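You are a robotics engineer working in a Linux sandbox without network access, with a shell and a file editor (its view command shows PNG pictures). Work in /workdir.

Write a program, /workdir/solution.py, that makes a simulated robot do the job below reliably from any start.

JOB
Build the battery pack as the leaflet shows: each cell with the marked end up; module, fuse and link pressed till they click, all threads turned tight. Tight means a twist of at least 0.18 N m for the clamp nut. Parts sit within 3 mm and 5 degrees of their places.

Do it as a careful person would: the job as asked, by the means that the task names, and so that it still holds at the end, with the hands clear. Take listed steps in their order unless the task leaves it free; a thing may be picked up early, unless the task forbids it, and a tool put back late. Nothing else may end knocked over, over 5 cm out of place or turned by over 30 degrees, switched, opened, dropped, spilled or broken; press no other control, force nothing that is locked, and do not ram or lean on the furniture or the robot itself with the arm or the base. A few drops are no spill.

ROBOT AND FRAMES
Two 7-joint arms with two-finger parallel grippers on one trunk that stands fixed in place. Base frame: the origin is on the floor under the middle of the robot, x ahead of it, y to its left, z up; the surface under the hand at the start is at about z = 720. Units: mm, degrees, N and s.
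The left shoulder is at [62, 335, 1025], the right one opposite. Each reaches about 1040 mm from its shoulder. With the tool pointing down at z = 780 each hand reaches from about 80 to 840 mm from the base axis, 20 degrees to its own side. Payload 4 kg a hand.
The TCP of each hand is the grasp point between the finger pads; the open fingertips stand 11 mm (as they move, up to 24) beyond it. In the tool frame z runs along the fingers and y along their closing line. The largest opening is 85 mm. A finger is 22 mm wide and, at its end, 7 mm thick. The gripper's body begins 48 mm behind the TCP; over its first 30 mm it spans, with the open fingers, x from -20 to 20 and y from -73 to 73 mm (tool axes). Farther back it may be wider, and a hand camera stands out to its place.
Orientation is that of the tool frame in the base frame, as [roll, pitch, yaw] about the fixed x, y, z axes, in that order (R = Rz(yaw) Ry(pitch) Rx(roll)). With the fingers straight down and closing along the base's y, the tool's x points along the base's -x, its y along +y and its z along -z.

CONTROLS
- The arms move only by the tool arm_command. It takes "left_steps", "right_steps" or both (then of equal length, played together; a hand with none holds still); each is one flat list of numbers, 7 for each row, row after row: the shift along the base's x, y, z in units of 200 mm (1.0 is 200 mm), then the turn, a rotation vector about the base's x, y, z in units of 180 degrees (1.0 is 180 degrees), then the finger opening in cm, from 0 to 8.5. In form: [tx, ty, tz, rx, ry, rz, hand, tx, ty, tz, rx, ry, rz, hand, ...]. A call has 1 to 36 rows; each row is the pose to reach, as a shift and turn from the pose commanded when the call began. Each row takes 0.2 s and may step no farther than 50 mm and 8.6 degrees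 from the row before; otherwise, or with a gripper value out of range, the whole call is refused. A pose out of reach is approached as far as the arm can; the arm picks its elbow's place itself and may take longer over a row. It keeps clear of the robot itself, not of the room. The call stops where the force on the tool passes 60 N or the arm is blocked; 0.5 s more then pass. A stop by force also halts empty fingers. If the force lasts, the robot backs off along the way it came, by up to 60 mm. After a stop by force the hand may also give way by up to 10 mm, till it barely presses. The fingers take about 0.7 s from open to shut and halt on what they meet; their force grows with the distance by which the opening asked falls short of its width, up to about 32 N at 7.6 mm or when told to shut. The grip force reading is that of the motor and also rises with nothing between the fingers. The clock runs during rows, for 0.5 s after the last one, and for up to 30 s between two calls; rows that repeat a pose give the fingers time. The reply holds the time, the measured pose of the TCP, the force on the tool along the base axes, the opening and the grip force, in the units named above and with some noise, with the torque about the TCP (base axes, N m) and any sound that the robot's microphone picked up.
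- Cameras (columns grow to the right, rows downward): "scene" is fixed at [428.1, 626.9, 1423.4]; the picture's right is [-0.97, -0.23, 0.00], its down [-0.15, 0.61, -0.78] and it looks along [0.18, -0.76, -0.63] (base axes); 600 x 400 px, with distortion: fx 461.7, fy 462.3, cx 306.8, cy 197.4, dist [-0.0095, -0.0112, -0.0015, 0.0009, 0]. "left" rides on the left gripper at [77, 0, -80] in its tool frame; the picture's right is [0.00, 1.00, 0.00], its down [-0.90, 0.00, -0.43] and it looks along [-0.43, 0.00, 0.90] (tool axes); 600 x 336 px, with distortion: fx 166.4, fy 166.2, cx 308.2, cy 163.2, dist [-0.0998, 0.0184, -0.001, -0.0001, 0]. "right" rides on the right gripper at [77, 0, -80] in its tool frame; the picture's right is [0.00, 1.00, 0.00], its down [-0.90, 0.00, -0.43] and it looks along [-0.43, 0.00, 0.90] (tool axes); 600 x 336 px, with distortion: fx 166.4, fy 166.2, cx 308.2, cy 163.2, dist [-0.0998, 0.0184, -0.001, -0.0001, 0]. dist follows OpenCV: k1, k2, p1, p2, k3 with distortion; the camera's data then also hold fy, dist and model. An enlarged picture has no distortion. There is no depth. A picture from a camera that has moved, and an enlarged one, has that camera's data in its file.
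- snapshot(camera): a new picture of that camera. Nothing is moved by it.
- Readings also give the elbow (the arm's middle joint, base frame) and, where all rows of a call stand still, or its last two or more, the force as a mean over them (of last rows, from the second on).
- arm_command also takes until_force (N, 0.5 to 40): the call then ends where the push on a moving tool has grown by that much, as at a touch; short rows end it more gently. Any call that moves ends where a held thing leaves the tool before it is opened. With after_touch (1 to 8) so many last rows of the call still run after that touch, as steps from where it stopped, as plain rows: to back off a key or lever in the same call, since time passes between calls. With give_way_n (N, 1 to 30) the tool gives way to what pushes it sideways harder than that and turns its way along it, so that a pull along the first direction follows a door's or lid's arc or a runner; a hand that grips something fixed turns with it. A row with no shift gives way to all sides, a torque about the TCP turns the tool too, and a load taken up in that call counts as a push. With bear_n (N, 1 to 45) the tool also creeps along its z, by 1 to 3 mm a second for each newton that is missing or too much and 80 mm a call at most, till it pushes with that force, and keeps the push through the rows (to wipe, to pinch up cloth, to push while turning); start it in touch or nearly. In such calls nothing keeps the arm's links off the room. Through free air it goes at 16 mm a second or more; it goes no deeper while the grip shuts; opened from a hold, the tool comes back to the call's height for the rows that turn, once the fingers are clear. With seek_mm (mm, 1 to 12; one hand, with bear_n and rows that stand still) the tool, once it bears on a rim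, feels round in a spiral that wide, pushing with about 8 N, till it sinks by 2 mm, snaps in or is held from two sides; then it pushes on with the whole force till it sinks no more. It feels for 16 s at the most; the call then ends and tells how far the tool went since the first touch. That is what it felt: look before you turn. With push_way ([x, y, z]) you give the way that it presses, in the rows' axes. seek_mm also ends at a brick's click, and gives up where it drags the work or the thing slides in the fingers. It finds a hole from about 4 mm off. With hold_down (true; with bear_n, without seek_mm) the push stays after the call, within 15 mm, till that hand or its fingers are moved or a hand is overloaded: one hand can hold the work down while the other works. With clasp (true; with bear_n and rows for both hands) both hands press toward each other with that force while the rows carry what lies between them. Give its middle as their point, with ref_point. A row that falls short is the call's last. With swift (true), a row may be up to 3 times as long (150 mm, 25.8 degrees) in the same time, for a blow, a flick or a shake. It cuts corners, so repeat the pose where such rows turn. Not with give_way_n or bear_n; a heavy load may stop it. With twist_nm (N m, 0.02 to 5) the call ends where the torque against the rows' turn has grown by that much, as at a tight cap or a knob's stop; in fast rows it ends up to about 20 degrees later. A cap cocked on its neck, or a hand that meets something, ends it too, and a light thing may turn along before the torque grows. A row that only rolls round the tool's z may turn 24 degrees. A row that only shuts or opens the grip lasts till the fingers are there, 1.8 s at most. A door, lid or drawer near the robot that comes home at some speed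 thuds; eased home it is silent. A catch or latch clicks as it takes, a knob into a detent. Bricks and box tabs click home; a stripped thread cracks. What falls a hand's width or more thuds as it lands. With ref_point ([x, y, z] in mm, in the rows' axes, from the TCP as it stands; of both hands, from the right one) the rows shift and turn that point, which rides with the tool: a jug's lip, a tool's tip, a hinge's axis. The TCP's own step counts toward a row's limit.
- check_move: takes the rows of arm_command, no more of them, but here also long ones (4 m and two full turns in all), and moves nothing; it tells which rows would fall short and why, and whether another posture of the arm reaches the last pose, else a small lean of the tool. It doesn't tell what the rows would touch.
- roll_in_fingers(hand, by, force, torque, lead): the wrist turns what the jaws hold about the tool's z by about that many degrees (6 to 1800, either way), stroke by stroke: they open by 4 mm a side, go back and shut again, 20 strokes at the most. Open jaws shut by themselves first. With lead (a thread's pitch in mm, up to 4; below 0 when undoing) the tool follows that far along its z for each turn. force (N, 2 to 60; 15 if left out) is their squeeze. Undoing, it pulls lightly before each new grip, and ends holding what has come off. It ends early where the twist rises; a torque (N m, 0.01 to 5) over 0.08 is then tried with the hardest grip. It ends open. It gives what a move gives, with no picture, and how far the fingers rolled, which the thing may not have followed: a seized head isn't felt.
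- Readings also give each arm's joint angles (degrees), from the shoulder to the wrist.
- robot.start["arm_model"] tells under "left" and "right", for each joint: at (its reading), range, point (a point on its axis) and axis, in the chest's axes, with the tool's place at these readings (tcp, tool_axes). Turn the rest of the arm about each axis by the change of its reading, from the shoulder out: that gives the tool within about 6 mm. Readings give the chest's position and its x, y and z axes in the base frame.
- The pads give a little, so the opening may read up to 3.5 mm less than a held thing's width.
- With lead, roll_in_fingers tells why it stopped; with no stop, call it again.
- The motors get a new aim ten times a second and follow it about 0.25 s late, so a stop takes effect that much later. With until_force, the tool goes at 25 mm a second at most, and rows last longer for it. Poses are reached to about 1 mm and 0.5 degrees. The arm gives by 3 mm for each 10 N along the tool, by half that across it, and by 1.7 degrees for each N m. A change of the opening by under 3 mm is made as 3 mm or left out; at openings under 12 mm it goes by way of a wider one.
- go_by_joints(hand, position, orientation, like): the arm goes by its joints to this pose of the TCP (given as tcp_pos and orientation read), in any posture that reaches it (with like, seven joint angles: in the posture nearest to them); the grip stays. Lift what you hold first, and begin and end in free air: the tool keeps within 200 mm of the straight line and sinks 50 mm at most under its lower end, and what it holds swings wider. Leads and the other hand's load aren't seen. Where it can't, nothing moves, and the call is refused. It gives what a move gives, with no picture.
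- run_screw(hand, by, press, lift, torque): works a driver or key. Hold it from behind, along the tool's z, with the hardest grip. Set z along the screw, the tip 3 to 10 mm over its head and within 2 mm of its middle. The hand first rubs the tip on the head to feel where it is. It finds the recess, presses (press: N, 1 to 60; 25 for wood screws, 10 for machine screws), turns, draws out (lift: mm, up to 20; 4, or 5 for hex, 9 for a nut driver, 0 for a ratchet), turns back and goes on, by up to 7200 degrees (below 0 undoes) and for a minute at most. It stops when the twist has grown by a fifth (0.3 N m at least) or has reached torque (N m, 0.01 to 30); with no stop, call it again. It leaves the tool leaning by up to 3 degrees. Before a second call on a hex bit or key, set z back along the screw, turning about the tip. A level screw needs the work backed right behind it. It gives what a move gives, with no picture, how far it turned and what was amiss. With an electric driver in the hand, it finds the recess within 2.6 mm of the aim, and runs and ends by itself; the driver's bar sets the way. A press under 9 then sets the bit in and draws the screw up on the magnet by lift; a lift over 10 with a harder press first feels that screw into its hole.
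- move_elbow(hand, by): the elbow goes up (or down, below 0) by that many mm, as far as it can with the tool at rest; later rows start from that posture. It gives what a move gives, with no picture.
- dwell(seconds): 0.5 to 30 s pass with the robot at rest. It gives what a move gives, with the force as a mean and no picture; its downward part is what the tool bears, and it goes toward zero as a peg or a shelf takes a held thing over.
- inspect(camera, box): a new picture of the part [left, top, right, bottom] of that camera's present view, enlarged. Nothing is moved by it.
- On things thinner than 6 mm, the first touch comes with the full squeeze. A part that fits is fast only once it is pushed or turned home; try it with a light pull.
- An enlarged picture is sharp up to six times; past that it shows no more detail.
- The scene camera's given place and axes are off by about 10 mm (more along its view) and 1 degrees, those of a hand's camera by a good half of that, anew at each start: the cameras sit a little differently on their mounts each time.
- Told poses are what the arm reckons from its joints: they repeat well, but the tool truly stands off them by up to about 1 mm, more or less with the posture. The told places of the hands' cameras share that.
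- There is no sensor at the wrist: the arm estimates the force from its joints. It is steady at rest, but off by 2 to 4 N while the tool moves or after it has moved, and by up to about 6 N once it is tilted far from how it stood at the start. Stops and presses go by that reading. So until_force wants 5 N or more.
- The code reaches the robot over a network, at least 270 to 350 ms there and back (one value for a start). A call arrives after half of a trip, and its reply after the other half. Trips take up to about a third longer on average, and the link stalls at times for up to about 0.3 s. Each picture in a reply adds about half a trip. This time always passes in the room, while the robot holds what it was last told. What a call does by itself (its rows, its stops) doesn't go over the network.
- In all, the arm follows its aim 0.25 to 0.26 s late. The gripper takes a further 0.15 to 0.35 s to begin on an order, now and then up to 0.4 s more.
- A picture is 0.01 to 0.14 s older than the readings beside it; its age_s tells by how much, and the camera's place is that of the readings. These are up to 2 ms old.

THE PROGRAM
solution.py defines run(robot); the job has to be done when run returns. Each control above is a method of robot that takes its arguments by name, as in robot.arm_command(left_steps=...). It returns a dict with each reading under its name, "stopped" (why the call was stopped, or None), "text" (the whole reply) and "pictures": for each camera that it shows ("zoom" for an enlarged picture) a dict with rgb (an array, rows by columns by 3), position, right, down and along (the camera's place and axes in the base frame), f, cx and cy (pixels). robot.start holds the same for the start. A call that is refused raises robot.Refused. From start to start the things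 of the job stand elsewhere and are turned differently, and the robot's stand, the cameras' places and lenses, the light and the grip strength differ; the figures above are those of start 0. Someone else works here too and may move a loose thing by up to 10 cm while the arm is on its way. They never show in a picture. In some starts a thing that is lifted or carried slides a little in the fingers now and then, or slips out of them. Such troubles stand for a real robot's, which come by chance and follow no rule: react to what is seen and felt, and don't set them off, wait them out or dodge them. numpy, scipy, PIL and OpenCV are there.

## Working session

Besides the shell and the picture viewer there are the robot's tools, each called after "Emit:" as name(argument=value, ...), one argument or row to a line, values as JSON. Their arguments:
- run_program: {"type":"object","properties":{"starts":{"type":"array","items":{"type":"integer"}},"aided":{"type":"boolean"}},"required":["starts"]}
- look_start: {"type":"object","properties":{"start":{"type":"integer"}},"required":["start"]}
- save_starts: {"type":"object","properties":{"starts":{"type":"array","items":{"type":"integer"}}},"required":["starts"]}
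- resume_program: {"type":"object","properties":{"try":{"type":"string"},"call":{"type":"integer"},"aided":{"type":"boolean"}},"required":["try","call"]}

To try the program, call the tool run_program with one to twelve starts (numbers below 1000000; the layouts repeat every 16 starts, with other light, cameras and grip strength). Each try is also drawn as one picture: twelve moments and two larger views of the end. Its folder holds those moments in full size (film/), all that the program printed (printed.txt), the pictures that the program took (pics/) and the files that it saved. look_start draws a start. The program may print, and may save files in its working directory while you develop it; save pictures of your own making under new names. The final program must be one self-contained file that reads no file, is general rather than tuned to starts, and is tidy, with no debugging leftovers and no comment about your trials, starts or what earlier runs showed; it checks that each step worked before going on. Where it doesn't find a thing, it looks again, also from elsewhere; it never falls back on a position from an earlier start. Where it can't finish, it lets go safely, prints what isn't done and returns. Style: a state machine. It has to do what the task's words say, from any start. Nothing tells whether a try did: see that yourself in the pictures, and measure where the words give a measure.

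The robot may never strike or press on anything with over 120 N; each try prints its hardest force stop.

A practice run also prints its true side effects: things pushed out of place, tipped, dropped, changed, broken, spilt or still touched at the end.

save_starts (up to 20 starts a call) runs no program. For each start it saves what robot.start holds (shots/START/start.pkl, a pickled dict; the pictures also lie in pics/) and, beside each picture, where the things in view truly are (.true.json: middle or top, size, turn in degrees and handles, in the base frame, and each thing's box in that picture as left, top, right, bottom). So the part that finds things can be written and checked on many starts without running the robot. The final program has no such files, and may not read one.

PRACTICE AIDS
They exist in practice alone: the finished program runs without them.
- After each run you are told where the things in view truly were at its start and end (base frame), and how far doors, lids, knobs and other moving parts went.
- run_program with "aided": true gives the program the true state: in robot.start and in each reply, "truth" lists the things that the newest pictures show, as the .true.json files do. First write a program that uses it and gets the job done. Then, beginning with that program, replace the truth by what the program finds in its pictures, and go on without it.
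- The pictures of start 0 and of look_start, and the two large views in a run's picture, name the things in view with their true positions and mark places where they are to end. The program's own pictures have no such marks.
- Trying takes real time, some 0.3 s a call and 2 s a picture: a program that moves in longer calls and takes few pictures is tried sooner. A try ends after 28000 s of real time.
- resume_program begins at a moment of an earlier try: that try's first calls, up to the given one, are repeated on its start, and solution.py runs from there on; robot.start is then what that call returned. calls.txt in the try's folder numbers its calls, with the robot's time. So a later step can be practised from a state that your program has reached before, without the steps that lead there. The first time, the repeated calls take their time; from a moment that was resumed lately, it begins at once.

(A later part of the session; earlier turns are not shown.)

View /workdir/runs/060_start815/film.png

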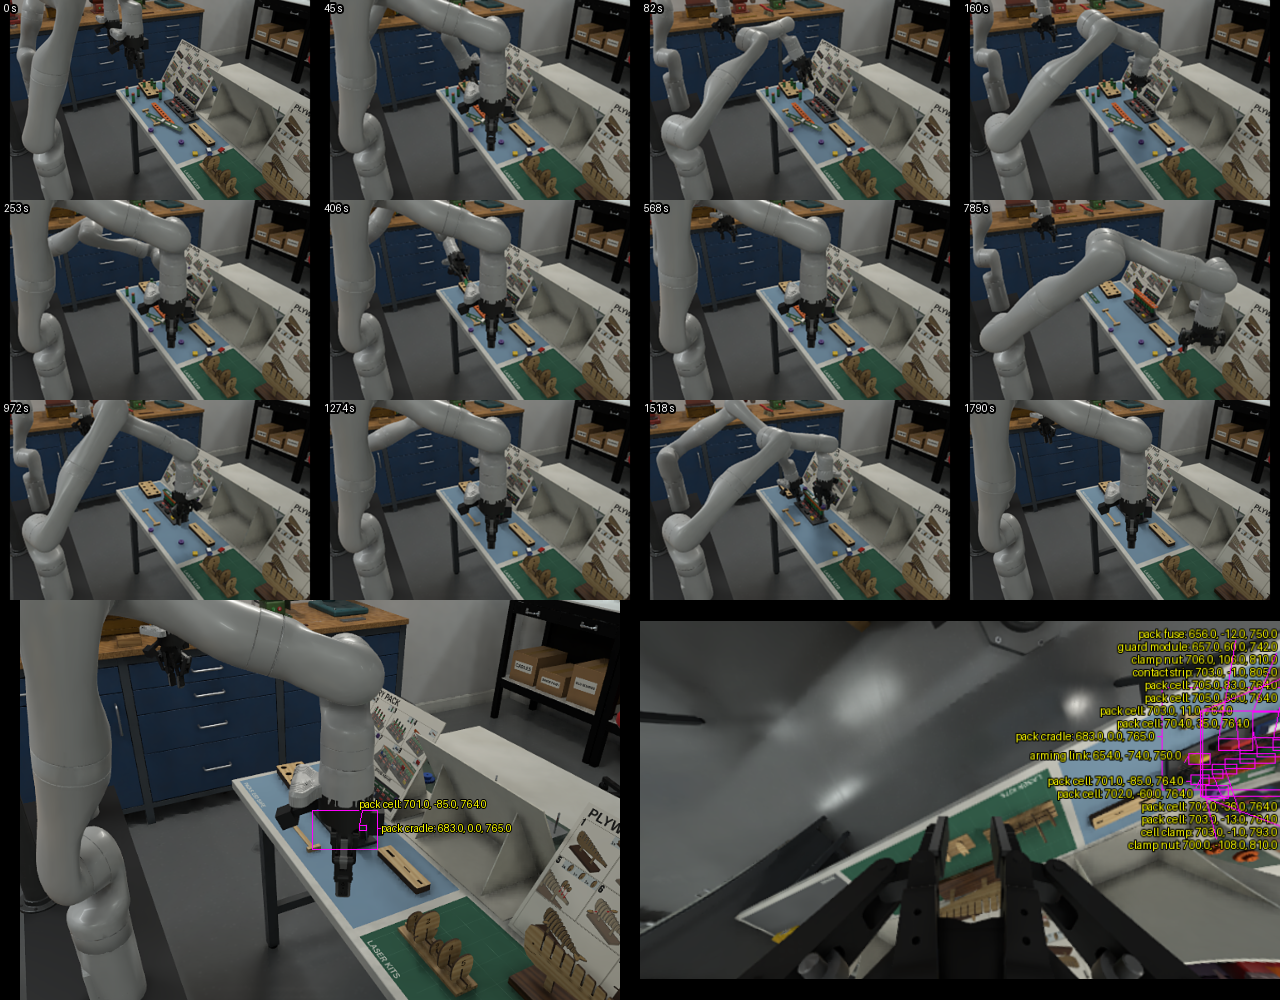

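Emit:
run_program(
  starts=[818,819,820,821,822,823],
  aided=false,
)

```text
start 818: the program ran to its end; ended at 1688 s after 641 calls; force stops 0; side effects: none; picture: runs/061_start818/film.png
truly, at the start (base frame, mm): pack cradle middle [740.0, 0.0, 765.0], turned -90.0 degrees; pack cell middle [635.0, 364.0, 752.0], turned 20.0 degrees; pack cell middle [775.0, 344.0, 752.0], turned 59.0 degrees; pack cell middle [561.0, 204.0, 752.0], turned 141.0 degrees; pack cell middle [715.0, 273.0, 758.0], turned -90.0 degrees; pack cell middle [603.0, 262.0, 752.0], turned -129.0 degrees; pack cell middle [715.0, 227.0, 758.0], turned -90.0 degrees; pack cell middle [568.0, 160.0, 752.0], turned 141.0 degrees; pack cell middle [773.0, 165.0, 752.0], turned -95.0 degrees; cell clamp middle [650.0, -5.0, 726.0], turned -95.0 degrees; contact strip middle [547.0, 7.0, 738.0], turned -86.0 degrees; clamp nut middle [626.0, -210.0, 727.0], turned -107.0 degrees; clamp nut middle [533.0, -214.0, 727.0], turned 153.0 degrees; guard module middle [628.0, -338.0, 729.0], turned -96.0 degrees; pack fuse middle [702.0, -377.0, 724.0], turned -12.0 degrees; arming link middle [765.0, -219.0, 726.0], turned 128.0 degrees
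truly, at the end (base frame, mm): pack cradle middle [675.0, 4.0, 765.0], turned -91.0 degrees; pack cell middle [694.0, -57.0, 764.0], turned 64.0 degrees; pack cell middle [695.0, -33.0, 764.0], turned -14.0 degrees; pack cell middle [695.0, 39.0, 764.0], turned -143.0 degrees; pack cell middle [696.0, 63.0, 764.0], turned 136.0 degrees; pack cell middle [695.0, -9.0, 764.0], turned -53.0 degrees; pack cell middle [695.0, 15.0, 764.0], turned -120.0 degrees; pack cell middle [696.0, 87.0, 764.0], turned 128.0 degrees; pack cell middle [694.0, -81.0, 764.0], turned 139.0 degrees; cell clamp middle [695.0, 3.0, 793.0], turned -91.0 degrees; contact strip middle [695.0, 3.0, 805.0], turned -91.0 degrees; clamp nut middle [693.0, -104.0, 810.0], turned 178.0 degrees; clamp nut middle [697.0, 110.0, 810.0], turned -171.0 degrees; guard module middle [649.0, 64.0, 742.0], turned -91.0 degrees; pack fuse middle [648.0, -8.0, 749.0], turned 89.0 degrees; arming link middle [646.0, -71.0, 751.0], turned 89.0 degrees
The battery pack is built.

start 819: the program ran to its end; ended at 1803 s after 691 calls; force stops 0; side effects: none; picture: runs/061_start819/film.png
truly, at the start (base frame, mm): pack cradle middle [667.0, -118.0, 765.0], turned -94.0 degrees; pack cell middle [515.0, 192.0, 752.0], turned 98.0 degrees; pack cell middle [720.0, 234.0, 752.0], turned 165.0 degrees; pack cell middle [615.0, 173.0, 758.0], turned -90.0 degrees; pack cell middle [665.0, 173.0, 758.0], turned -90.0 degrees; pack cell middle [560.0, 204.0, 752.0], turned -67.0 degrees; pack cell middle [665.0, 127.0, 758.0], turned -90.0 degrees; pack cell middle [599.0, 39.0, 752.0], turned 169.0 degrees; pack cell middle [729.0, 66.0, 752.0], turned -22.0 degrees; cell clamp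 middle [585.0, -100.0, 726.0], turned -90.0 degrees; contact strip middle [514.0, -54.0, 738.0], turned 77.0 degrees; clamp nut middle [538.0, -366.0, 727.0], turned 120.0 degrees; clamp nut middle [732.0, -376.0, 727.0], turned 13.0 degrees; guard module middle [517.0, -296.0, 729.0], turned -166.0 degrees; pack fuse middle [580.0, -298.0, 724.0], turned 38.0 degrees; arming link middle [716.0, -488.0, 726.0], turned 43.0 degrees
truly, at the end (base frame, mm): pack cradle middle [625.0, -100.0, 765.0], turned -95.0 degrees; pack cell middle [648.0, -66.0, 764.0], turned -163.0 degrees; pack cell middle [637.0, -185.0, 764.0], turned 174.0 degrees; pack cell middle [639.0, -161.0, 764.0], turned -165.0 degrees; pack cell middle [646.0, -90.0, 764.0], turned -17.0 degrees; pack cell middle [641.0, -137.0, 764.0], turned 137.0 degrees; pack cell middle [651.0, -42.0, 764.0], turned -51.0 degrees; pack cell middle [653.0, -18.0, 764.0], turned 179.0 degrees; pack cell middle [644.0, -114.0, 764.0], turned -58.0 degrees; cell clamp middle [645.0, -102.0, 793.0], turned -95.0 degrees; contact strip middle [644.0, -102.0, 805.0], turned -96.0 degrees; clamp nut middle [634.0, -208.0, 810.0], turned 43.0 degrees; clamp nut middle [655.0, 5.0, 810.0], turned -46.0 degrees; guard module middle [603.0, -38.0, 742.0], turned -95.0 degrees; pack fuse middle [597.0, -110.0, 750.0], turned 85.0 degrees; arming link middle [591.0, -172.0, 750.0], turned 84.0 degrees
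Setback in fetch: the right arm was held up: stopped in row 5 (right hand): the held thing left the tool; the commanded pose is now the measured one
The battery pack is built.

start 820: the program ran to its end; ended at 5222 s after 2339 calls; force stops 0; side effects: none; picture: runs/061_start820/film.png
truly, at the start (base frame, mm): pack cradle middle [745.0, -1.0, 765.0], turned -91.0 degrees; pack cell middle [540.0, 303.0, 752.0], turned 74.0 degrees; pack cell middle [771.0, 337.0, 752.0], turned -174.0 degrees; pack cell middle [585.0, 274.0, 752.0], turned -71.0 degrees; pack cell middle [710.0, 276.0, 758.0], turned -89.0 degrees; pack cell middle [549.0, 175.0, 752.0], turned 116.0 degrees; pack cell middle [711.0, 230.0, 758.0], turned -89.0 degrees; pack cell middle [608.0, 182.0, 752.0], turned 132.0 degrees; pack cell middle [774.0, 187.0, 752.0], turned -109.0 degrees; cell clamp middle [638.0, -4.0, 726.0], turned -89.0 degrees; contact strip middle [579.0, -6.0, 738.0], turned -111.0 degrees; clamp nut middle [592.0, -296.0, 727.0], turned 87.0 degrees; clamp nut middle [608.0, -234.0, 727.0], turned 50.0 degrees; guard module middle [735.0, -429.0, 729.0], turned -82.0 degrees; pack fuse middle [551.0, -205.0, 724.0], turned 128.0 degrees; arming link middle [701.0, -427.0, 726.0], turned 91.0 degrees
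truly, at the end (base frame, mm): pack cradle middle [677.0, -6.0, 765.0], turned -92.0 degrees; pack cell middle [694.0, -91.0, 764.0], turned -46.0 degrees; pack cell middle [695.0, -67.0, 764.0], turned 121.0 degrees; pack cell middle [697.0, -19.0, 764.0], turned 4.0 degrees; pack cell middle [700.0, 53.0, 764.0], turned 138.0 degrees; pack cell middle [700.0, 77.0, 764.0], turned 100.0 degrees; pack cell middle [698.0, 5.0, 764.0], turned -123.0 degrees; pack cell middle [699.0, 29.0, 764.0], turned 69.0 degrees; pack cell middle [696.0, -43.0, 764.0], turned -40.0 degrees; cell clamp middle [698.0, -7.0, 793.0], turned -92.0 degrees; contact strip middle [697.0, -7.0, 805.0], turned -92.0 degrees; clamp nut middle [694.0, -114.0, 810.0], turned 163.0 degrees; clamp nut middle [701.0, 100.0, 810.0], turned -139.0 degrees; guard module middle [652.0, 55.0, 742.0], turned -92.0 degrees; pack fuse middle [650.0, -17.0, 749.0], turned 88.0 degrees; arming link middle [648.0, -80.0, 750.0], turned 88.0 degrees
Setback in insert: the left arm was held up: stopped in row 21 (left hand): the held thing left the tool; the commanded pose is now the measured one
The battery pack is built.

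start 821: the program ran to its end; ended at 2046 s after 863 calls; force stops 0; side effects: none; picture: runs/061_start821/film.png
truly, at the start (base frame, mm): pack cradle middle [730.0, -120.0, 765.0], turned -92.0 degrees; pack cell middle [610.0, 246.0, 752.0], turned -156.0 degrees; pack cell middle [772.0, 192.0, 752.0], turned -142.0 degrees; pack cell middle [542.0, 169.0, 752.0], turned 173.0 degrees; pack cell middle [715.0, 173.0, 758.0], turned -90.0 degrees; pack cell middle [597.0, 120.0, 752.0], turned -107.0 degrees; pack cell middle [715.0, 127.0, 758.0], turned -90.0 degrees; pack cell middle [554.0, 113.0, 752.0], turned 100.0 degrees; pack cell middle [776.0, 41.0, 752.0], turned 161.0 degrees; cell clamp middle [635.0, -100.0, 726.0], turned -90.0 degrees; contact strip middle [594.0, -105.0, 738.0], turned 79.0 degrees; clamp nut middle [666.0, -376.0, 727.0], turned -127.0 degrees; clamp nut middle [511.0, -99.0, 727.0], turned -130.0 degrees; guard module middle [539.0, -393.0, 729.0], turned -80.0 degrees; pack fuse middle [596.0, -314.0, 724.0], turned 71.0 degrees; arming link middle [633.0, -261.0, 726.0], turned 109.0 degrees
truly, at the end (base frame, mm): pack cradle middle [640.0, -90.0, 765.0], turned -93.0 degrees; pack cell middle [659.0, -126.0, 764.0], turned 127.0 degrees; pack cell middle [657.0, -174.0, 764.0], turned -103.0 degrees; pack cell middle [658.0, -150.0, 764.0], turned 96.0 degrees; pack cell middle [661.0, -79.0, 764.0], turned -62.0 degrees; pack cell middle [662.0, -55.0, 764.0], turned -135.0 degrees; pack cell middle [663.0, -31.0, 764.0], turned -60.0 degrees; pack cell middle [664.0, -7.0, 764.0], turned 82.0 degrees; pack cell middle [660.0, -102.0, 764.0], turned 158.0 degrees; cell clamp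 middle [660.0, -90.0, 793.0], turned -93.0 degrees; contact strip middle [660.0, -90.0, 805.0], turned -93.0 degrees; clamp nut middle [665.0, 16.0, 810.0], turned 104.0 degrees; clamp nut middle [655.0, -197.0, 810.0], turned 40.0 degrees; guard module middle [616.0, -29.0, 742.0], turned -92.0 degrees; pack fuse middle [613.0, -101.0, 749.0], turned 87.0 degrees; arming link middle [610.0, -163.0, 750.0], turned 87.0 degrees
Setback in insert: the right arm was held up: stopped in row 15 (right hand): the held thing left the tool; the commanded pose is now the measured one
Setback in fetch: the fingers shut to 0 mm, not to 29 mm
The battery pack is built.

start 822: the program ran to its end; ended at 1791 s after 709 calls; force stops 0; side effects: none; picture: runs/061_start822/film.png
truly, at the start (base frame, mm): pack cradle middle [731.0, 85.0, 765.0], turned -89.0 degrees; pack cell middle [559.0, 329.0, 752.0], turned -148.0 degrees; pack cell middle [776.0, 438.0, 752.0], turned -122.0 degrees; pack cell middle [581.0, 419.0, 752.0], turned -151.0 degrees; pack cell middle [711.0, 353.0, 758.0], turned -91.0 degrees; pack cell middle [602.0, 317.0, 752.0], turned 117.0 degrees; pack cell middle [710.0, 307.0, 758.0], turned -91.0 degrees; pack cell middle [547.0, 258.0, 752.0], turned 81.0 degrees; pack cell middle [778.0, 244.0, 752.0], turned -109.0 degrees; cell clamp middle [635.0, 100.0, 726.0], turned -90.0 degrees; contact strip middle [569.0, 113.0, 734.0], turned -116.0 degrees; clamp nut middle [759.0, -270.0, 727.0], turned 168.0 degrees; clamp nut middle [642.0, -124.0, 727.0], turned 84.0 degrees; guard module middle [616.0, -57.0, 729.0], turned 38.0 degrees; pack fuse middle [554.0, -58.0, 724.0], turned -21.0 degrees; arming link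 middle [594.0, -194.0, 726.0], turned 25.0 degrees
truly, at the end (base frame, mm): pack cradle middle [650.0, 65.0, 765.0], turned -90.0 degrees; pack cell middle [670.0, 53.0, 764.0], turned -57.0 degrees; pack cell middle [671.0, 29.0, 764.0], turned 3.0 degrees; pack cell middle [670.0, 5.0, 764.0], turned -90.0 degrees; pack cell middle [670.0, 77.0, 764.0], turned 149.0 degrees; pack cell middle [670.0, 101.0, 764.0], turned 28.0 degrees; pack cell middle [670.0, 125.0, 764.0], turned -150.0 degrees; pack cell middle [670.0, 149.0, 764.0], turned 36.0 degrees; pack cell middle [671.0, -19.0, 764.0], turned -25.0 degrees; cell clamp middle [670.0, 64.0, 793.0], turned -90.0 degrees; contact strip middle [670.0, 64.0, 805.0], turned -90.0 degrees; clamp nut middle [670.0, 172.0, 810.0], turned -18.0 degrees; clamp nut middle [671.0, -42.0, 810.0], turned 40.0 degrees; guard module middle [623.0, 125.0, 742.0], turned -90.0 degrees; pack fuse middle [623.0, 53.0, 749.0], turned 90.0 degrees; arming link middle [623.0, -10.0, 750.0], turned 90.0 degrees
Setback in set_down: the right arm was held up: stopped in row 29 (right hand): the held thing left the tool; the commanded pose is now the measured one
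The battery pack is built.

start 823: the program ran to its end; ended at 1968 s after 807 calls; force stops 0; side effects: none; picture: runs/061_start823/film.png
truly, at the start (base frame, mm): pack cradle middle [744.0, -9.0, 765.0], turned -94.0 degrees; pack cell middle [596.0, 329.0, 752.0], turned 41.0 degrees; pack cell middle [770.0, 339.0, 752.0], turned -51.0 degrees; pack cell middle [563.0, 245.0, 752.0], turned -36.0 degrees; pack cell middle [714.0, 275.0, 758.0], turned -87.0 degrees; pack cell middle [666.0, 226.0, 758.0], turned -87.0 degrees; pack cell middle [716.0, 229.0, 758.0], turned -87.0 degrees; pack cell middle [604.0, 199.0, 752.0], turned 72.0 degrees; pack cell middle [779.0, 168.0, 752.0], turned 29.0 degrees; cell clamp middle [659.0, -32.0, 726.0], turned -90.0 degrees; contact strip middle [570.0, 32.0, 739.0], turned -73.0 degrees; clamp nut middle [646.0, -351.0, 727.0], turned 134.0 degrees; clamp nut middle [623.0, -259.0, 727.0], turned 149.0 degrees; guard module middle [622.0, -197.0, 729.0], turned 3.0 degrees; pack fuse middle [553.0, -219.0, 724.0], turned -42.0 degrees; arming link middle [597.0, -120.0, 726.0], turned 55.0 degrees
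truly, at the end (base frame, mm): pack cradle middle [694.0, 20.0, 765.0], turned -95.0 degrees; pack cell middle [717.0, 54.0, 764.0], turned 127.0 degrees; pack cell middle [711.0, -18.0, 764.0], turned 136.0 degrees; pack cell middle [713.0, 6.0, 764.0], turned 49.0 degrees; pack cell middle [719.0, 78.0, 764.0], turned -91.0 degrees; pack cell middle [709.0, -41.0, 764.0], turned -136.0 degrees; pack cell middle [715.0, 30.0, 764.0], turned -75.0 degrees; pack cell middle [721.0, 102.0, 764.0], turned 129.0 degrees; pack cell middle [707.0, -65.0, 764.0], turned -3.0 degrees; cell clamp middle [714.0, 19.0, 793.0], turned -95.0 degrees; contact strip middle [713.0, 17.0, 805.0], turned -95.0 degrees; clamp nut middle [722.0, 125.0, 810.0], turned 12.0 degrees; clamp nut middle [705.0, -88.0, 810.0], turned 113.0 degrees; guard module middle [672.0, 82.0, 742.0], turned -94.0 degrees; pack fuse middle [666.0, 10.0, 749.0], turned 85.0 degrees; arming link middle [661.0, -53.0, 750.0], turned 85.0 degrees
Setback in insert: the cell 2 (minus up) has slid too far in the fingers
Setback in insert: the contact strip has slid too far in the fingers
The battery pack is built.
```

```bash
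cd /workdir; cmp solution.py bak/solution_060.py && echo same; cat tools/calls.sh; sed -n 1,60p tools/mont.py; echo; tail -32 runs/061_start818/calls.txt | cut -c1-260
```

```text
same
awk -v a=$2 -v b=$3 'NR>=a-1&&NR<=b{ if(NR>=a && $4!="check_move") printf "%s:%s%.1f ", $1, ($4=="arm_command"?"":substr($4,1,3)), $2-t; t=$2 }' /workdir/runs/$1/calls.txt; echo
#!/usr/bin/env python3
# mont.py RUN FIRSTCALL LASTCALL [cols] [w] -> /tmp/m.png
import sys,glob,json,os,cv2,numpy as np
run=glob.glob('/workdir/runs/'+sys.argv[1])[0]; a,b=int(sys.argv[2]),int(sys.argv[3]); cols=int(sys.argv[4]) if len(sys.argv)>4 else 4; w=int(sys.argv[5]) if len(sys.argv)>5 else 400
calls=[l.split() for l in open(run+'/calls.txt')]
ins=[(int(c[0]),c[1]) for c in calls if c[3]=='inspect']
pics=sorted(glob.glob(run+'/pics/*_zoom.png'),key=lambda p:int(os.path.basename(p).split('_')[0]))
print(len(ins),len(pics))
T=[]
for (n,t),p in zip(ins,pics):
    if a<=n<=b:
        im=cv2.imread(p); j=json.load(open(p[:-3]+'json')); h=int(w*0.57); s=min(w/im.shape[1],h/im.shape[0]); im=cv2.resize(im,None,fx=s,fy=s,interpolation=cv2.INTER_AREA)
        c=np.zeros((h,w,3),np.uint8); c[:im.shape[0],:im.shape[1]]=im
        cv2.putText(c,f"{n} {t}s {[round(v) for v in j['position']]}",(3,14),0,0.45,(0,255,255),1); T.append(c); print(n,os.path.basename(p),end='; ')
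while len(T)%cols: T.append(np.zeros_like(T[0]))
cv2.imwrite('/tmp/m.png',np.vstack([np.hstack(T[i:i+cols]) for i in range(0,len(T),cols)]))

610 1617.1 s arm_command
611 1619.5 s arm_command
612 1620.0 s check_move
613 1628.0 s arm_command
614 1629.2 s arm_command
615 1629.5 s check_move
616 1637.5 s arm_command
617 1638.9 s arm_command
618 1639.2 s inspect
619 1640.4 s arm_command
620 1643.4 s arm_command
621 1645.1 s arm_command
622 1647.1 s arm_command
623 1647.5 s check_move
624 1655.3 s arm_command
625 1655.7 s inspect
626 1656.3 s inspect
627 1656.8 s check_move
628 1658.8 s arm_command
629 1660.3 s arm_command
630 1663.1 s arm_command
631 1666.1 s arm_command
632 1667.5 s arm_command
633 1668.7 s arm_command
634 1671.9 s arm_command
635 1675.1 s arm_command
636 1676.5 s arm_command
637 1678.5 s arm_command
638 1681.0 s arm_command
639 1681.3 s inspect
640 1681.8 s check_move
641 1687.9 s arm_command
```

```bash
cd /workdir; cat src/g_build.py
```

```text
# ---------------------------------------------------------------- the state machine

CRUISE = TABLE + 118          # gripper and load cross the bench above this height
MOST_SETBACKS, MOST_CHOICES = 14, 60    # without a seat being done
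MOST_PRIES = 6
PITCH, THREAD = 1.0, 5.5      # a nut sinks so far for each turn, and in all

# Yaw, lean, aim in front of the label, and height of the poses from which a camera is calibrated.
LABEL_STATIONS = [(0, 10, 0, 880), (45, 25, 0, 890), (70, -10, 30, 880), (110, -35, 30, 880), (165, -25, 50, 880)]
# Position, yaw and lean of the left hand's poses for looking over the bench; the right hand mirrors them.
FRONT_STATIONS = [((600, 400, 910), 0, 0), ((600, 130, 910), 0, 0), ((650, 40, 890), 0, 10)]
BACK_STATIONS = [((620, 200, 910), 130, -15), ((640, 420, 910), 170, -15)]
OUTER_STATIONS = [((620, 570, 910), 120, -10), ((610, 560, 900), 20, 5)]


class Builder:
    """Each state is a method that returns the next state; a Setback leads to the state recover."""

    def __init__(self, robot):
        self.robot = robot
        self.hands = [Hand(robot, "left"), Hand(robot, "right")]
        self.world = World(self.hands)
        self.move = self.hand = self.held = None      # the move under way, its hand, and the part's pose in that
        self.seat = self.subject = None               # the seat being worked on, and the part to be examined next
        self.examined = set()
        self.suspect = None                           # a seat whose part has to be looked at unless it got fast
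        self.slid = False                             # whether the held part has slid more than can be measured
        self.doubtful = False                         # whether it may have missed its socket
        self.setbacks = self.choices = self.done = self.surveys = self.retries = self.pries = 0

    def run(self):
        state = self.unfold
        while state:
            try:
                state = state()
            except (Setback, self.robot.Refused, ValueError, IndexError) as trouble:
                print(f"Setback in {state.__name__}: {trouble}")
                self.setbacks += 1
                if state == self.finish:
                    break
                state = self.recover if self.setbacks <= MOST_SETBACKS else self.finish
        undone = [seat.name for seat in self.world.seats if not seat.done]
        print("Not done: " + ", ".join(undone) if undone else "The battery pack is built.")

    # -- looking

    def look_from(self, hand, stations):
        """Wide views from the stations, which lie a little elsewhere on each round."""
        views, wander = [], 25 * np.sin(self.surveys * np.array([2.0, 2.7, 0.0]))
        for (x, y, z), yaw, lean in stations:
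            hand.travel(pointing(wander + (x, y * hand.side, z), yaw * hand.side, lean), CRUISE)
            views.append(hand.look())
        return views

    def spot_cradle(self, hand, views):
        """Searches the views for the cradle, and goes to the likeliest places till it can read the label."""
        area = grid(spaced(480, 820, 4), spaced(-340, 340, 4))
        turns = [frame(yaw=yaw) for yaw in spaced(-45, 45, 5)]
        found = [entry for view in views for entry in search(CRADLE, [view], area, [(PLATE, turns)], 2)]
        found += [(0.6, self.world.cradle.pose)] if self.world.cradle else []
        for _, pose in sorted(found, key=lambda entry: -entry[0])[:4]:
            hand.travel(hand.viewpoint(pose[:3, 3], 0, 10, 880), CRUISE)
            view = hand.look(apply(pose, LABEL_CORNERS * [2, 1.55, 1]))
            for sighting in (sight_label(view, pose @ frame(y=aside)) for aside in (0, -48, 48)):
                if unmistakable(sighting):
                    return Part(CRADLE, sighting[0])
        raise Setback("the cradle was not seen")

    def calibrate(self, hand, label_views, tip_views):
        """Finds where the hand's camera truly sits, and how much higher the arm stands than it reckons."""
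        camera, pose = hand.camera, self.world.cradle.pose
        for tips in [[]] + [tip_views] * 3:
            found = [(view, sight_label(view, pose)) for view in label_views]
            found = [(view, sighting[1]) for view, sighting in found if sighting]
            if len(found) < 3:
                raise Setback("the cradle's label could not be read")
            pose = fit_camera(camera, found, pose, tips)
            for view in label_views:
                view.refresh()
        camera.rise = LABEL_HEIGHT - pose[2, 3]
        hand.aim, self.world.cradle.pose = hand.pose, shifted(pose, UP * camera.rise)
        hand.calibrated = True

    def sight_cradle(self, hand, tool):
        """Measures the cradle's pose anew, from near this tool pose where the fingers leave the label in view."""
        near = self.world.cradle.pose.copy()
        near[2, 3] = LABEL_HEIGHT
        screens = [(np.eye(4), gripper_boxes(max(hand.opening, hand.width))[:11])]
        screens += [(self.held, bounds(self.move.part.kind.corners))] if self.holding else []
        steps = grid(spaced(-160, 40, 40), spaced(-120, 120, 40), [0], [0], [0], spaced(-80, 80, 40))
        poses = np.array([hand.within_reach(stepped(tool, step)) for step in steps])
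        marks = np.array([readable_marks(hand.camera, inv(near) @ pose, screens) for pose in poses])
        costs = excess(-marks, -7, 1.5) + hand.strain(poses) + norm(steps / ([120] * 5 + [25]), axis=1)
        for _ in range(2):
            vantage = poses[np.argmin(costs + hand.misgivings(poses))]
            hand.travel(vantage, CRUISE, self.load)
            view = hand.look(apply(near, LABEL_CORNERS))
            sighting = sight_label(view, near)
            if unmistakable(sighting) or sighting and norm(step_between(near, sighting[0])[[0, 1, 5]]) < 8:
                self.world.cradle.pose = fit_label(view, sighting[1], near)
                return
            costs += 5 * (norm(poses[:, :3, 3] - vantage[:3, 3], axis=1) < 50)
        raise Setback("the cradle is not where it was")

    def close_views(self, part):
        """Looks closely at a part from two sides."""
        hand = self.hands[bool(part.pose[1, 3] < 0)]
        self.call_up(hand, 85)
        around = part.pose[:3, 3] + grid(*[[-1, 1]] * 3) * ((130, 130, 10) if part.kind.long else (42, 42, 10))
        height, views = max(CRUISE + 30, part.pose[2, 3] + 80), []
        for yaw, lean in ((0, 15), (150, -25)):
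            hand.travel(hand.viewpoint(part.pose[:3, 3], yaw * hand.side, lean, height), CRUISE)
            views.append(hand.look(around))
        return views

    def confirm(self, part, views, guess, play, reach=2.0):
        """The pose of a loose part as these close views show it."""
        pose, score, share = fit_part(part.kind, views, guess, play, reach)
        if score + share < 0.55:
            self.world.ghosts.append(part)
            raise Setback(f"the {part.kind.name} is not where it was")
        return pose

    def check_hold(self):
        """Sees where the part sits in the fingers; it can slide and turn in the plane of the pads, and a nut rolls."""
        hand, kind = self.hand, self.move.part.kind
        if not self.holding:
            raise Setback(f"the {kind.name} has slipped out of the fingers")
        view = hand.look(apply(hand.pose @ self.held, kind.corners * ([2, 1.1, 2] if kind.long else 1.5)))
        guess = view.tool @ self.held
        end_on = kind.pins and angle(view.pose[:3, 3] - guess[:3, 3], guess[:3, 2]) < 35
        pose, clear = (fit_end_on if end_on else fit_held)(kind, view, guess)
        self.held = inv(view.tool) @ pose
        self.slid |= not clear and self.setbacks < 5

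    # -- handling

    def other(self, hand):
        return self.hands[hand is self.hands[0]]

    def park(self, hand):
        goal = pointing((400, 520 * hand.side, 1020), 30 * hand.side)
        if norm(hand.aim[:3, 3] - goal[:3, 3]) > 10:
            hand.travel(goal, CRUISE)

    def call_up(self, hand, opening):
        """Parks the other hand and sets this one's opening for its next move."""
        self.park(self.other(hand))
        hand.opening = opening

    @property
    def holding(self):
        return self.held is not None and self.hand.width > 6

    @property
    def load(self):
        """The held part's corners in the tool frame."""
        return apply(self.held, self.move.part.kind.corners) if self.holding else NO_POINTS

    @property
    def goal(self):
        """The tool pose at which the held part is in its seat."""
        return self.world.cradle.pose @ self.move.within @ inv(self.held)

    @property
    def height(self):
        """How far the held part is above its seat."""
        return self.hand.pose[2, 3] - self.goal[2, 3]

    @property
    def foot(self):
        """The held part's frame, shifted down to the level of its lowest point."""
        pose = self.hand.pose @ self.held
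        return shifted(pose, UP * (apply(self.hand.pose, self.load)[:, 2].min() - pose[2, 3]))

    def above(self, tool):
        """The pose over this one at which gripper and load clear all that is on the bench."""
        points = np.vstack([box_corners(gripper_boxes(self.hand.width)), self.load])
        return shifted(tool, UP * max(CRUISE - 6 - apply(tool, points)[:, 2].min(), 0))

    def reach_for(self, hand, tool, what, slack=1.5):
        """Lowers the open fingers round something, ready to stop at a touch."""
        if hand.feel(tool) and hand.pose[2, 3] > tool[2, 3] + slack:
            hand.shunned.append(tool)
            raise Setback(f"the fingers met something beside the {what}")

    def grasp(self, hand, grip, pose):
        """Shuts the fingers on the part that stands at this pose; they open again if it is not there."""
        off = step_between(np.eye(4), inv(pose @ grip.tool) @ hand.pose) * [1, 0, 1, 0, 1, 0]
        opening = hand.opening
        hand.set_opening(0)
        width = hand.width
        if not -4.5 < width - grip.width < 3:
            hand.set_opening(opening)
            hand.shunned.append(hand.aim)
            raise Setback(f"the fingers shut to {width:.0f} mm, not to {grip.width:.0f} mm")
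        self.hand, self.held, self.slid = hand, inv(grip.tool @ stepped(np.eye(4), off)), False

    def let_go(self, stroke):
        hand, self.held = self.hand, None
        hand.set_opening(self.move.place.grip.width + stroke)
        hand.lift(HOVER)

    def settle(self):
        """Pushes the held part down lightly, rocking it unless it is nearly at the bottom."""
        if self.height > 2:
            self.hand.rock(self.foot, self.move.part.kind.size)
        else:
            self.hand.bear(9, [self.hand.aim] * 3, slant=0)

    def sticks(self):
        """Whether the held part is so firmly in its socket that a light pull begins to lift the pack, twice over."""
        hand, seat, start = self.hand, self.seat, self.hand.aim
        offset = (hand.pose @ self.held - self.world.pose_of(seat))[:3, 3]
        if seat.kind not in PUSH_FITS or seat.kind is not self.move.part.kind or norm(offset) > seat.rim + 3:
            return False
        for _ in range(2):
            hand.follow(hand.line(hand.aim, shifted(start, UP * 10), 3))
            if hand.reading("force")[2] > hand.unloaded - 4.5:
                return False
            hand.follow(hand.line(hand.aim, start, 3))
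        return True

    def set_fingertips(self, hold, margin=0.0):
        """Sets a hand's shut fingertips on a spot that may be higher by the margin. Tells whether they met it."""
        hand = hold.hand
        hand.opening = 0
        hand.travel(shifted(hold.tool, UP * HOVER), CRUISE)
        hand.move(shifted(hold.tool, UP * (margin + 15)), 15)
        touched = hand.feel(shifted(hold.tool, -UP * 8), shift=2.5)
        if hand.pose[2, 3] > hold.tool[2, 3] + margin + 4:
            hand.shunned.append(hold.tool)
            raise Setback("the fingertips came down on something")
        return touched

    def roll(self, hand, seat, degrees, torque):
        """Turns a nut down till the torque is reached. Returns how far the fingers rolled, and whether it was."""
        rolled = 0.0
        while degrees - rolled > 90:
            hand.use("roll_in_fingers", by=degrees - rolled, force=20, torque=torque, lead=PITCH)
            stroke = abs(hand.reply["fingers rolled"])
            rolled += stroke
            seat.run_down = min(seat.run_down + PITCH * stroke / 360, THREAD)
            if hand.reply["stopped"] or stroke < 5:
                text = hand.reply["text"]
                slipped_at = re.search(r"slip, at about ([\d.]+) N m", text)
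                return rolled, float(slipped_at[1]) > 0.8 * torque if slipped_at else "torque asked for" in text
        return rolled, False

    # -- states

    def unfold(self):
        for hand in sorted(self.hands, key=lambda hand: hand.side * hand.aim[1, 3]):
            hand.go_home()
        return self.survey

    def survey(self):
        """Looks over the bench with both hands, and calibrates their cameras on the first round."""
        world, views, thorough = self.world, [], self.surveys > 0
        for hand in self.hands:
            self.call_up(hand, 85)
            views += self.look_from(hand, FRONT_STATIONS)
            if not hand.calibrated:
                balance_colours(hand.camera, views[-3:])
            if hand is self.hands[0]:
                world.cradle = self.spot_cradle(hand, views[-2:])
            labels, tips = [], []
            for yaw, lean, ahead, height in LABEL_STATIONS[::2 if hand.calibrated else 1]:
                target = apply(world.cradle.pose, (-ahead, 0, 0))
                hand.travel(hand.viewpoint(target, yaw * hand.side, lean, height), CRUISE)
                views.append(hand.look())
                if not hand.calibrated:
                    labels.append(hand.look(apply(world.cradle.pose, LABEL_CORNERS * [2, 1.1, 1])))
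                    tips.append(hand.look(apply(hand.pose, ROUND_FINGERTIPS)))
            if labels:
                self.calibrate(hand, labels, tips)
            views += self.look_from(hand, BACK_STATIONS + OUTER_STATIONS * thorough)
        for view in views:
            view.refresh()
        world.take_stock(views, thorough)
        self.examined.clear()
        self.surveys += 1
        return self.choose

    def choose(self):
        world = self.world
        done = sum(seat.filled + seat.done for seat in world.seats)
        if done > self.done:
            self.done, self.setbacks, self.choices = done, 0, 0
        self.choices += 1
        seat = next((seat for seat in world.seats if not seat.done), None)
        if not seat or self.choices > MOST_CHOICES:
            return self.finish
        if self.suspect and not self.suspect.done:
            self.seat = self.suspect
            return self.check_seat
        if seat.kind is NUT:
            seat = next((nut for nut in world.seats if nut.kind is NUT and not nut.filled), seat)
< truncated lines 301-339 >
...0:
            return self.choose
        tool = part.pose @ pick.grip.tool
        hand.move(shifted(tool, UP * 45))
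        self.reach_for(hand, tool, part.kind.name)
        self.grasp(hand, pick.grip, part.pose)
        if self.sticks():
            near = inv(self.world.cradle.pose) @ part.pose
            within = min(self.seat.pose @ part.kind.spins, key=lambda pose: norm(step_between(pose, near)))
            self.move, hand.clicked = Move(part, pick, pick, 0, self.seat, within), False
            self.setbacks += 1
            return self.work_in
        hand.move(shifted(hand.aim, UP * HOVER), 10)
        return self.hand_over if self.move.meeting else self.insert if self.move.seat else self.set_down

    def hand_over(self):
        giving, taking = self.move.meeting
        giver, taker = giving.hand, taking.hand
        giver.travel(giving.pose @ inv(self.held), CRUISE, self.load)
        self.check_hold()
        cell = giver.pose @ self.held @ inv(giving.pose) @ taking.pose
        away = cell[:3, 2] * np.sign(taking.grip.tool[2, 3])
        taker.opening = taking.grip.width + 20
        taker.travel(shifted(cell @ taking.grip.tool, away * 110), CRUISE)
        try:
            taker.move(shifted(cell @ taking.grip.tool, away * 45))
            view = taker.look(apply(cell, CELL.corners * [3, 3, 1.3]))
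            cell, share = fit_outline(CELL, [view], cell, [1, 1, 1, 0.3, 0.3, 0.05], cell[:3, :3])
            if share < 0.15:
                raise Setback("the cell is not in the giving hand")
            taker.move(shifted(cell @ taking.grip.tool, away * 35))
            if taker.feel(cell @ taking.grip.tool):
                raise Setback("the taking hand met something")
            self.grasp(taker, taking.grip, cell)
            giver.set_opening(giving.grip.width + 20)
        finally:
            idle = self.other(self.hand)
            idle.move(shifted(idle.aim, away * (110 if idle is taker else -110)), 20)
            self.park(idle)
        return self.insert

    def set_down(self):
        hand, move = self.hand, self.move
        hand.travel(self.above(move.place.tool), CRUISE, self.load)
        self.check_hold()
        tool, doubt = move.place.pose @ inv(self.held), 7 * self.slid
        hand.move(shifted(tool, UP * 40), 20)
        hand.feel(shifted(tool, -UP * (1.5 + doubt)), force=6)
        if hand.pose[2, 3] > tool[2, 3] + 2.5 + doubt + 0.5 * self.retries and self.retries < 5:
            hand.shunned.append(move.place.tool)
            raise Setback(f"the {move.part.kind.name} came down on something")
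        move.part.pose = move.place.pose
        self.let_go(PICK_STROKE)
        return self.recover if move.retreat else self.choose

    def drag(self):
        """Draws a part that cannot be gripped where it lies to where it can."""
        move, hand = self.move, self.move.pick.hand
        shift = (move.place.pose - move.pick.pose)[:3, 3]
        self.call_up(hand, 0)
        if self.set_fingertips(move.pick, 10):
            hand.bear(7, [hand.aim] * 4 + hand.line(hand.aim, shifted(hand.aim, shift), 3))
            hand.ease()
        hand.lift(HOVER)
        self.setbacks += 1
        return self.unfold

    def pry(self):
        """Squeezes the strip off the clamp if it may be caught there; such a joint gives way only slowly."""
        strip, clamps = self.move.part, [part for part in self.world.loose if part.kind is CLAMP]
        plan = clamps and self.world.prying(strip, clamps[0])
        if not plan:
            return self.drag if self.move.dragged else self.fetch
        if clamps[0] not in self.examined:
            self.subject = clamps[0]
            return self.examine
        squeeze, hold, give = plan
        squeezer, holder = squeeze.hand, hold.hand
        self.move, self.pries = Move(strip, hold, hold, 0), self.pries + 1
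        self.examined -= {strip, clamps[0]}
        self.call_up(squeezer, squeeze.grip.width + 2 * PICK_STROKE)
        holder.opening = hold.grip.width + PICK_STROKE
        for each in (squeeze, hold):
            each.hand.travel(shifted(each.tool, UP * HOVER), CRUISE)
            self.reach_for(each.hand, each.tool, "strip")
        self.grasp(holder, hold.grip, hold.pose)
        squeezer.set_opening(squeeze.grip.width - 13)
        widths = [squeeze.grip.width - 2, squeezer.width]
        while widths[-1] > max(widths) - give and len(widths) < 45:
            squeezer.wait(4)
            widths.append(squeezer.width)
        squeezer.set_opening(squeeze.grip.width + 2 * PICK_STROKE)
        squeezer.lift(HOVER)
        self.park(squeezer)
        if widths[-1] < max(widths) - 4.5:
            return self.recover
        self.let_go(PICK_STROKE)
        return self.choose

    def draw_cradle(self):
        """Takes the cradle by its fuse socket and draws it over the mat."""
        move, cradle = self.move, self.world.cradle
        hand, grip = move.pick.hand, move.pick.grip
        self.call_up(hand, grip.width + PICK_STROKE)
        self.sight_cradle(hand, shifted(move.pick.tool, UP * 130))
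        tool = cradle.pose @ grip.tool
        hand.travel(shifted(tool, UP * 90), CRUISE)
        hand.move(shifted(tool, UP * 45), 20)
        self.reach_for(hand, tool, "socket", 2)
        self.grasp(hand, grip, cradle.pose)
        stuck = hand.feel(shifted(hand.aim, (move.place.pose - cradle.pose)[:3, 3] * [1, 1, 0]), force=20)
        cradle.pose = hand.pose @ self.held
        self.let_go(PICK_STROKE)
        self.sight_cradle(hand, shifted(hand.aim, UP * 70))
        if stuck:
            raise Setback("the cradle ran into something")
        return self.choose

    def insert(self):
        """Measures cradle and held part from just beside the seat, and lowers the part till it touches."""
        hand, seat = self.hand, self.move.seat
        self.sight_cradle(hand, self.above(self.goal))
        self.check_hold()
        within = self.world.spin_for(self.move, self.held)
        if self.slid or within is None and norm(step_between(self.held, inv(self.move.place.grip.tool))) > 4:
            self.retries += 2
            raise Setback(f"the {seat.name} has slid too far in the fingers")
        if within is not None:
            self.move.within = within
        tool = self.goal
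        hand.travel(hand.within_reach(self.above(tool), LONGEST_REACH), CRUISE - 8, self.load)
        hand.move(shifted(tool, UP * max(seat.rim + 12, min(self.height, 55))), 20)
        hand.clicked = False
        if not hand.feel(shifted(tool, UP * (seat.rim + 2.5))):
            hand.feel(shifted(tool, -UP * 2), force=8, shift=1.5)
        if not self.holding or self.height > seat.rim + 4:
            hand.shunned.append(tool)
            raise Setback(f"the {seat.name} met something over its seat")
        return self.work_in

    def work_in(self):
        """Rocks the part under a light push, and feels round for the way in if that is not enough."""
        hand, cradle, seat = self.hand, self.world.cradle, self.move.seat
        touched, aimed = self.height, self.goal
        mouth = max(seat.mouth, touched - (seat.rim - seat.mouth) - 0.7)
        self.settle()
        margin = 2.5 if seat.kind.pins and self.height > touched - 2 else 0
        if self.height > mouth - margin and not hand.clicked:
            hand.bear(9, [hand.aim] * 2, slant=0, seek_mm=4 if seat.kind is CELL or seat.kind.long else 2.5)
            cradle.pose = shifted(cradle.pose, 0.8 * (hand.pose - self.goal)[:3, 3] * [1, 1, 0])
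            self.settle()
        hand.ease()
        strayed = seat.kind in (NUT, *PUSH_FITS) and norm((hand.pose - aimed)[:2, 3]) > 4.5
        entered = (-3.8 if seat.kind is NUT else -6) < self.height < mouth and not strayed
        if seat.kind in PUSH_FITS:
            self.doubtful = not entered or touched - self.height > seat.rim - 1.2
            return self.press
        if not entered:
            hand.shunned.append(self.goal)
            raise Setback(f"the {seat.name} stopped {self.height:.1f} mm over its seat")
        return self.screw_on if seat.kind is NUT else self.release

    def screw_on(self):
        """Runs a nut down to just above the strip; run further, it would lever up the other end."""
        self.held = None
        self.roll(self.hand, self.move.seat, 4.3 * 360, torque=0.06)
        return self.release

    def tighten(self):
        """One hand holds the cradle down while the other turns its nut tight."""
        world = self.world
        hand = next(hand for hand in self.hands if not world.nut_of(hand).fast)
        holder, seat = self.other(hand), world.nut_of(hand)
        self.suspect = seat
        self.call_up(hand, GRIPS[NUT][0].width + PICK_STROKE)
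        turning = Planner(self.hands, NUT, world.bench.wood).places(world.pose_of(seat), hand.side)
        if not turning:
            raise Setback(f"the {seat.name} is out of reach")
        within = inv(world.cradle.pose) @ turning[0].tool
        self.sight_cradle(hand, hand.within_reach(shifted(turning[0].tool, UP * 50)))
        tool = world.cradle.pose @ within
        hand.travel(hand.within_reach(shifted(tool, UP * 30), LONGEST_REACH), CRUISE - 8)
        plate = world.fingertip_hold([holder], apply(world.cradle.pose, (-22, 106 * holder.side, 0)))
        if not self.set_fingertips(plate):
            raise Setback("the cradle's plate was not felt")
        holder.bear(20, [holder.aim] * 8, hold_down=True)
        self.reach_for(hand, tool, seat.name, 2)
        rolled, seat.fast = self.roll(hand, seat, 5 * 360, torque=0.3)
        hand.lift(30)
        holder.ease()
        holder.lift(HOVER)
        if not seat.fast:
            raise Setback(f"the {seat.name} does not get tight")
        self.suspect = None
        if rolled > 150:
            world.nut_of(holder).fast = False
        return self.choose

    def press(self):
        """Presses the held part into its socket; a leaning hand, which turns under load, only sets it firmly."""
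        hand, seat = self.hand, self.move.seat
        leaning = abs(self.move.place.grip.lean) > 30
        hand.press((12, 18) if leaning else (12, 17, 22, 27, 32), self.goal, self.foot)
        if not hand.clicked:
            self.check_hold()
            jammed = not leaning and self.height > 2 and self.setbacks < 4
            if self.doubtful or self.slid or jammed or angle((hand.pose @ self.held)[:3, 2], UP) > 7:
                hand.shunned.append(self.goal)
                self.retries += 1
                raise Setback(f"the {seat.name} has not clearly gone into its socket")
        return self.release

    def release(self):
        hand, seat, part = self.hand, self.move.seat, self.move.part
        part.pose = hand.pose @ (inv(self.move.place.grip.tool) if self.held is None else self.held)
        self.let_go(RELEASE_STROKE if seat.kind is not NUT else PICK_STROKE)
        view = hand.look(apply(part.pose, part.kind.corners * ([2, 1.3, 2] if part.kind.long else [2, 2, 1.2])))
        if part.kind is CLAMP and norm(overhang(view, part.pose)) > 18:
            part.pose = shifted(part.pose, overhang(view, part.pose))
            self.examined.discard(part)
            return self.choose
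        self.world.loose.remove(part)
        seat.fast = seat.kind in PUSH_FITS and hand.clicked
        seat.filled |= stands_at(part.kind, view, part.pose) or seat.fast or seat.kind is CELL
        return self.choose if seat.filled else self.check_seat

    def check_seat(self):
        """Looks closely at the seat: its part is in it, lies askew on it and counts as loose, or is gone."""
        seat, self.suspect = self.seat, None
        home, lean = self.world.pose_of(seat), 2 if seat.kind.long else 8
        part = Part(seat.kind, shifted(home, UP * min(seat.mouth / 2, 2)))
        views = self.close_views(part)
        part.pose, share = fit_outline(part.kind, views, part.pose, [3, 3, 5, lean, 8, lean / 2], reach=4)
        height = (part.pose - home)[2, 3]
        there = share > 0.45 and height > -6
        seat.filled = there and in_line(part.kind, home, part.pose) and height < max(seat.mouth, 4) + seat.run_down
        if not seat.filled:
            seat.run_down = 0.0
            if not there:
                raise Setback(f"the {seat.name} is not in its seat")
            self.world.loose.append(part)
            self.examined.add(part)
        return self.choose

    def press_home(self):
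        """Presses on the top of a part with shut fingers till it clicks, or has twice been felt to be home."""
        world, seat = self.world, self.seat
        hold = world.fingertip_hold(self.hands, Part(seat.kind, world.pose_of(seat)).top)
        hand, self.suspect = hold.hand, seat
        self.call_up(hand, 0)
        self.sight_cradle(hand, shifted(hold.tool, UP * 110))
        hold = world.fingertip_hold([hand], Part(seat.kind, world.pose_of(seat)).top)
        hand.clicked = False
        if not self.set_fingertips(hold, seat.rim):
            seat.filled, self.suspect = False, None
            raise Setback(f"the {seat.name} was not felt in its seat")
        hand.press((20, 32, 45), hand.pose, hand.pose @ frame(z=tip_length(0)))
        seat.felt_home += -5 < (hand.pose - hold.tool)[2, 3] < 1.5
        hand.lift(HOVER)
        seat.fast = hand.clicked or seat.felt_home > 1
        if not seat.fast:
            hand.shunned.append(hold.tool)
        return self.choose

    def recover(self):
        """Lifts the hands clear. A part still held is tried once more or put down; then the robot looks round."""
        if not self.holding:
            self.held = None
        for hand in self.hands:
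            hand.ease()
        if self.holding and self.move.seat and self.sticks():
            self.settle()
            self.hand.ease()
            self.move.seat.filled = True
            return self.release
        for hand in self.hands:
            if hand.aim[2, 3] < CRUISE + 30:
                hand.lift(CRUISE + 40 - hand.aim[2, 3])
        if self.holding:
            self.retries += 1
            receiver = self.hand is self.move.place.hand
            if self.retries < 3 and self.move.seat:
                return self.insert if receiver else self.hand_over
            move = self.world.move_aside(self.move.part, picks=[self.move.place if receiver else self.move.pick])
            self.move = move or Move(self.move.part, self.move.pick, self.move.pick, 0)
            self.move.retreat = True
            return self.set_down
        for hand in self.hands:
            hand.back_off()
        return self.unfold

    def finish(self):
        """Clears the hands; a part still held is first lowered till it stands on something."""
        if self.holding:
            self.hand.feel(shifted(self.hand.aim, UP * (TABLE - self.hand.aim[2, 3])), force=6)
            self.let_go(PICK_STROKE)
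        for hand in self.hands:
            self.park(hand)
        return None


def run(robot):
    Builder(robot).run()
```

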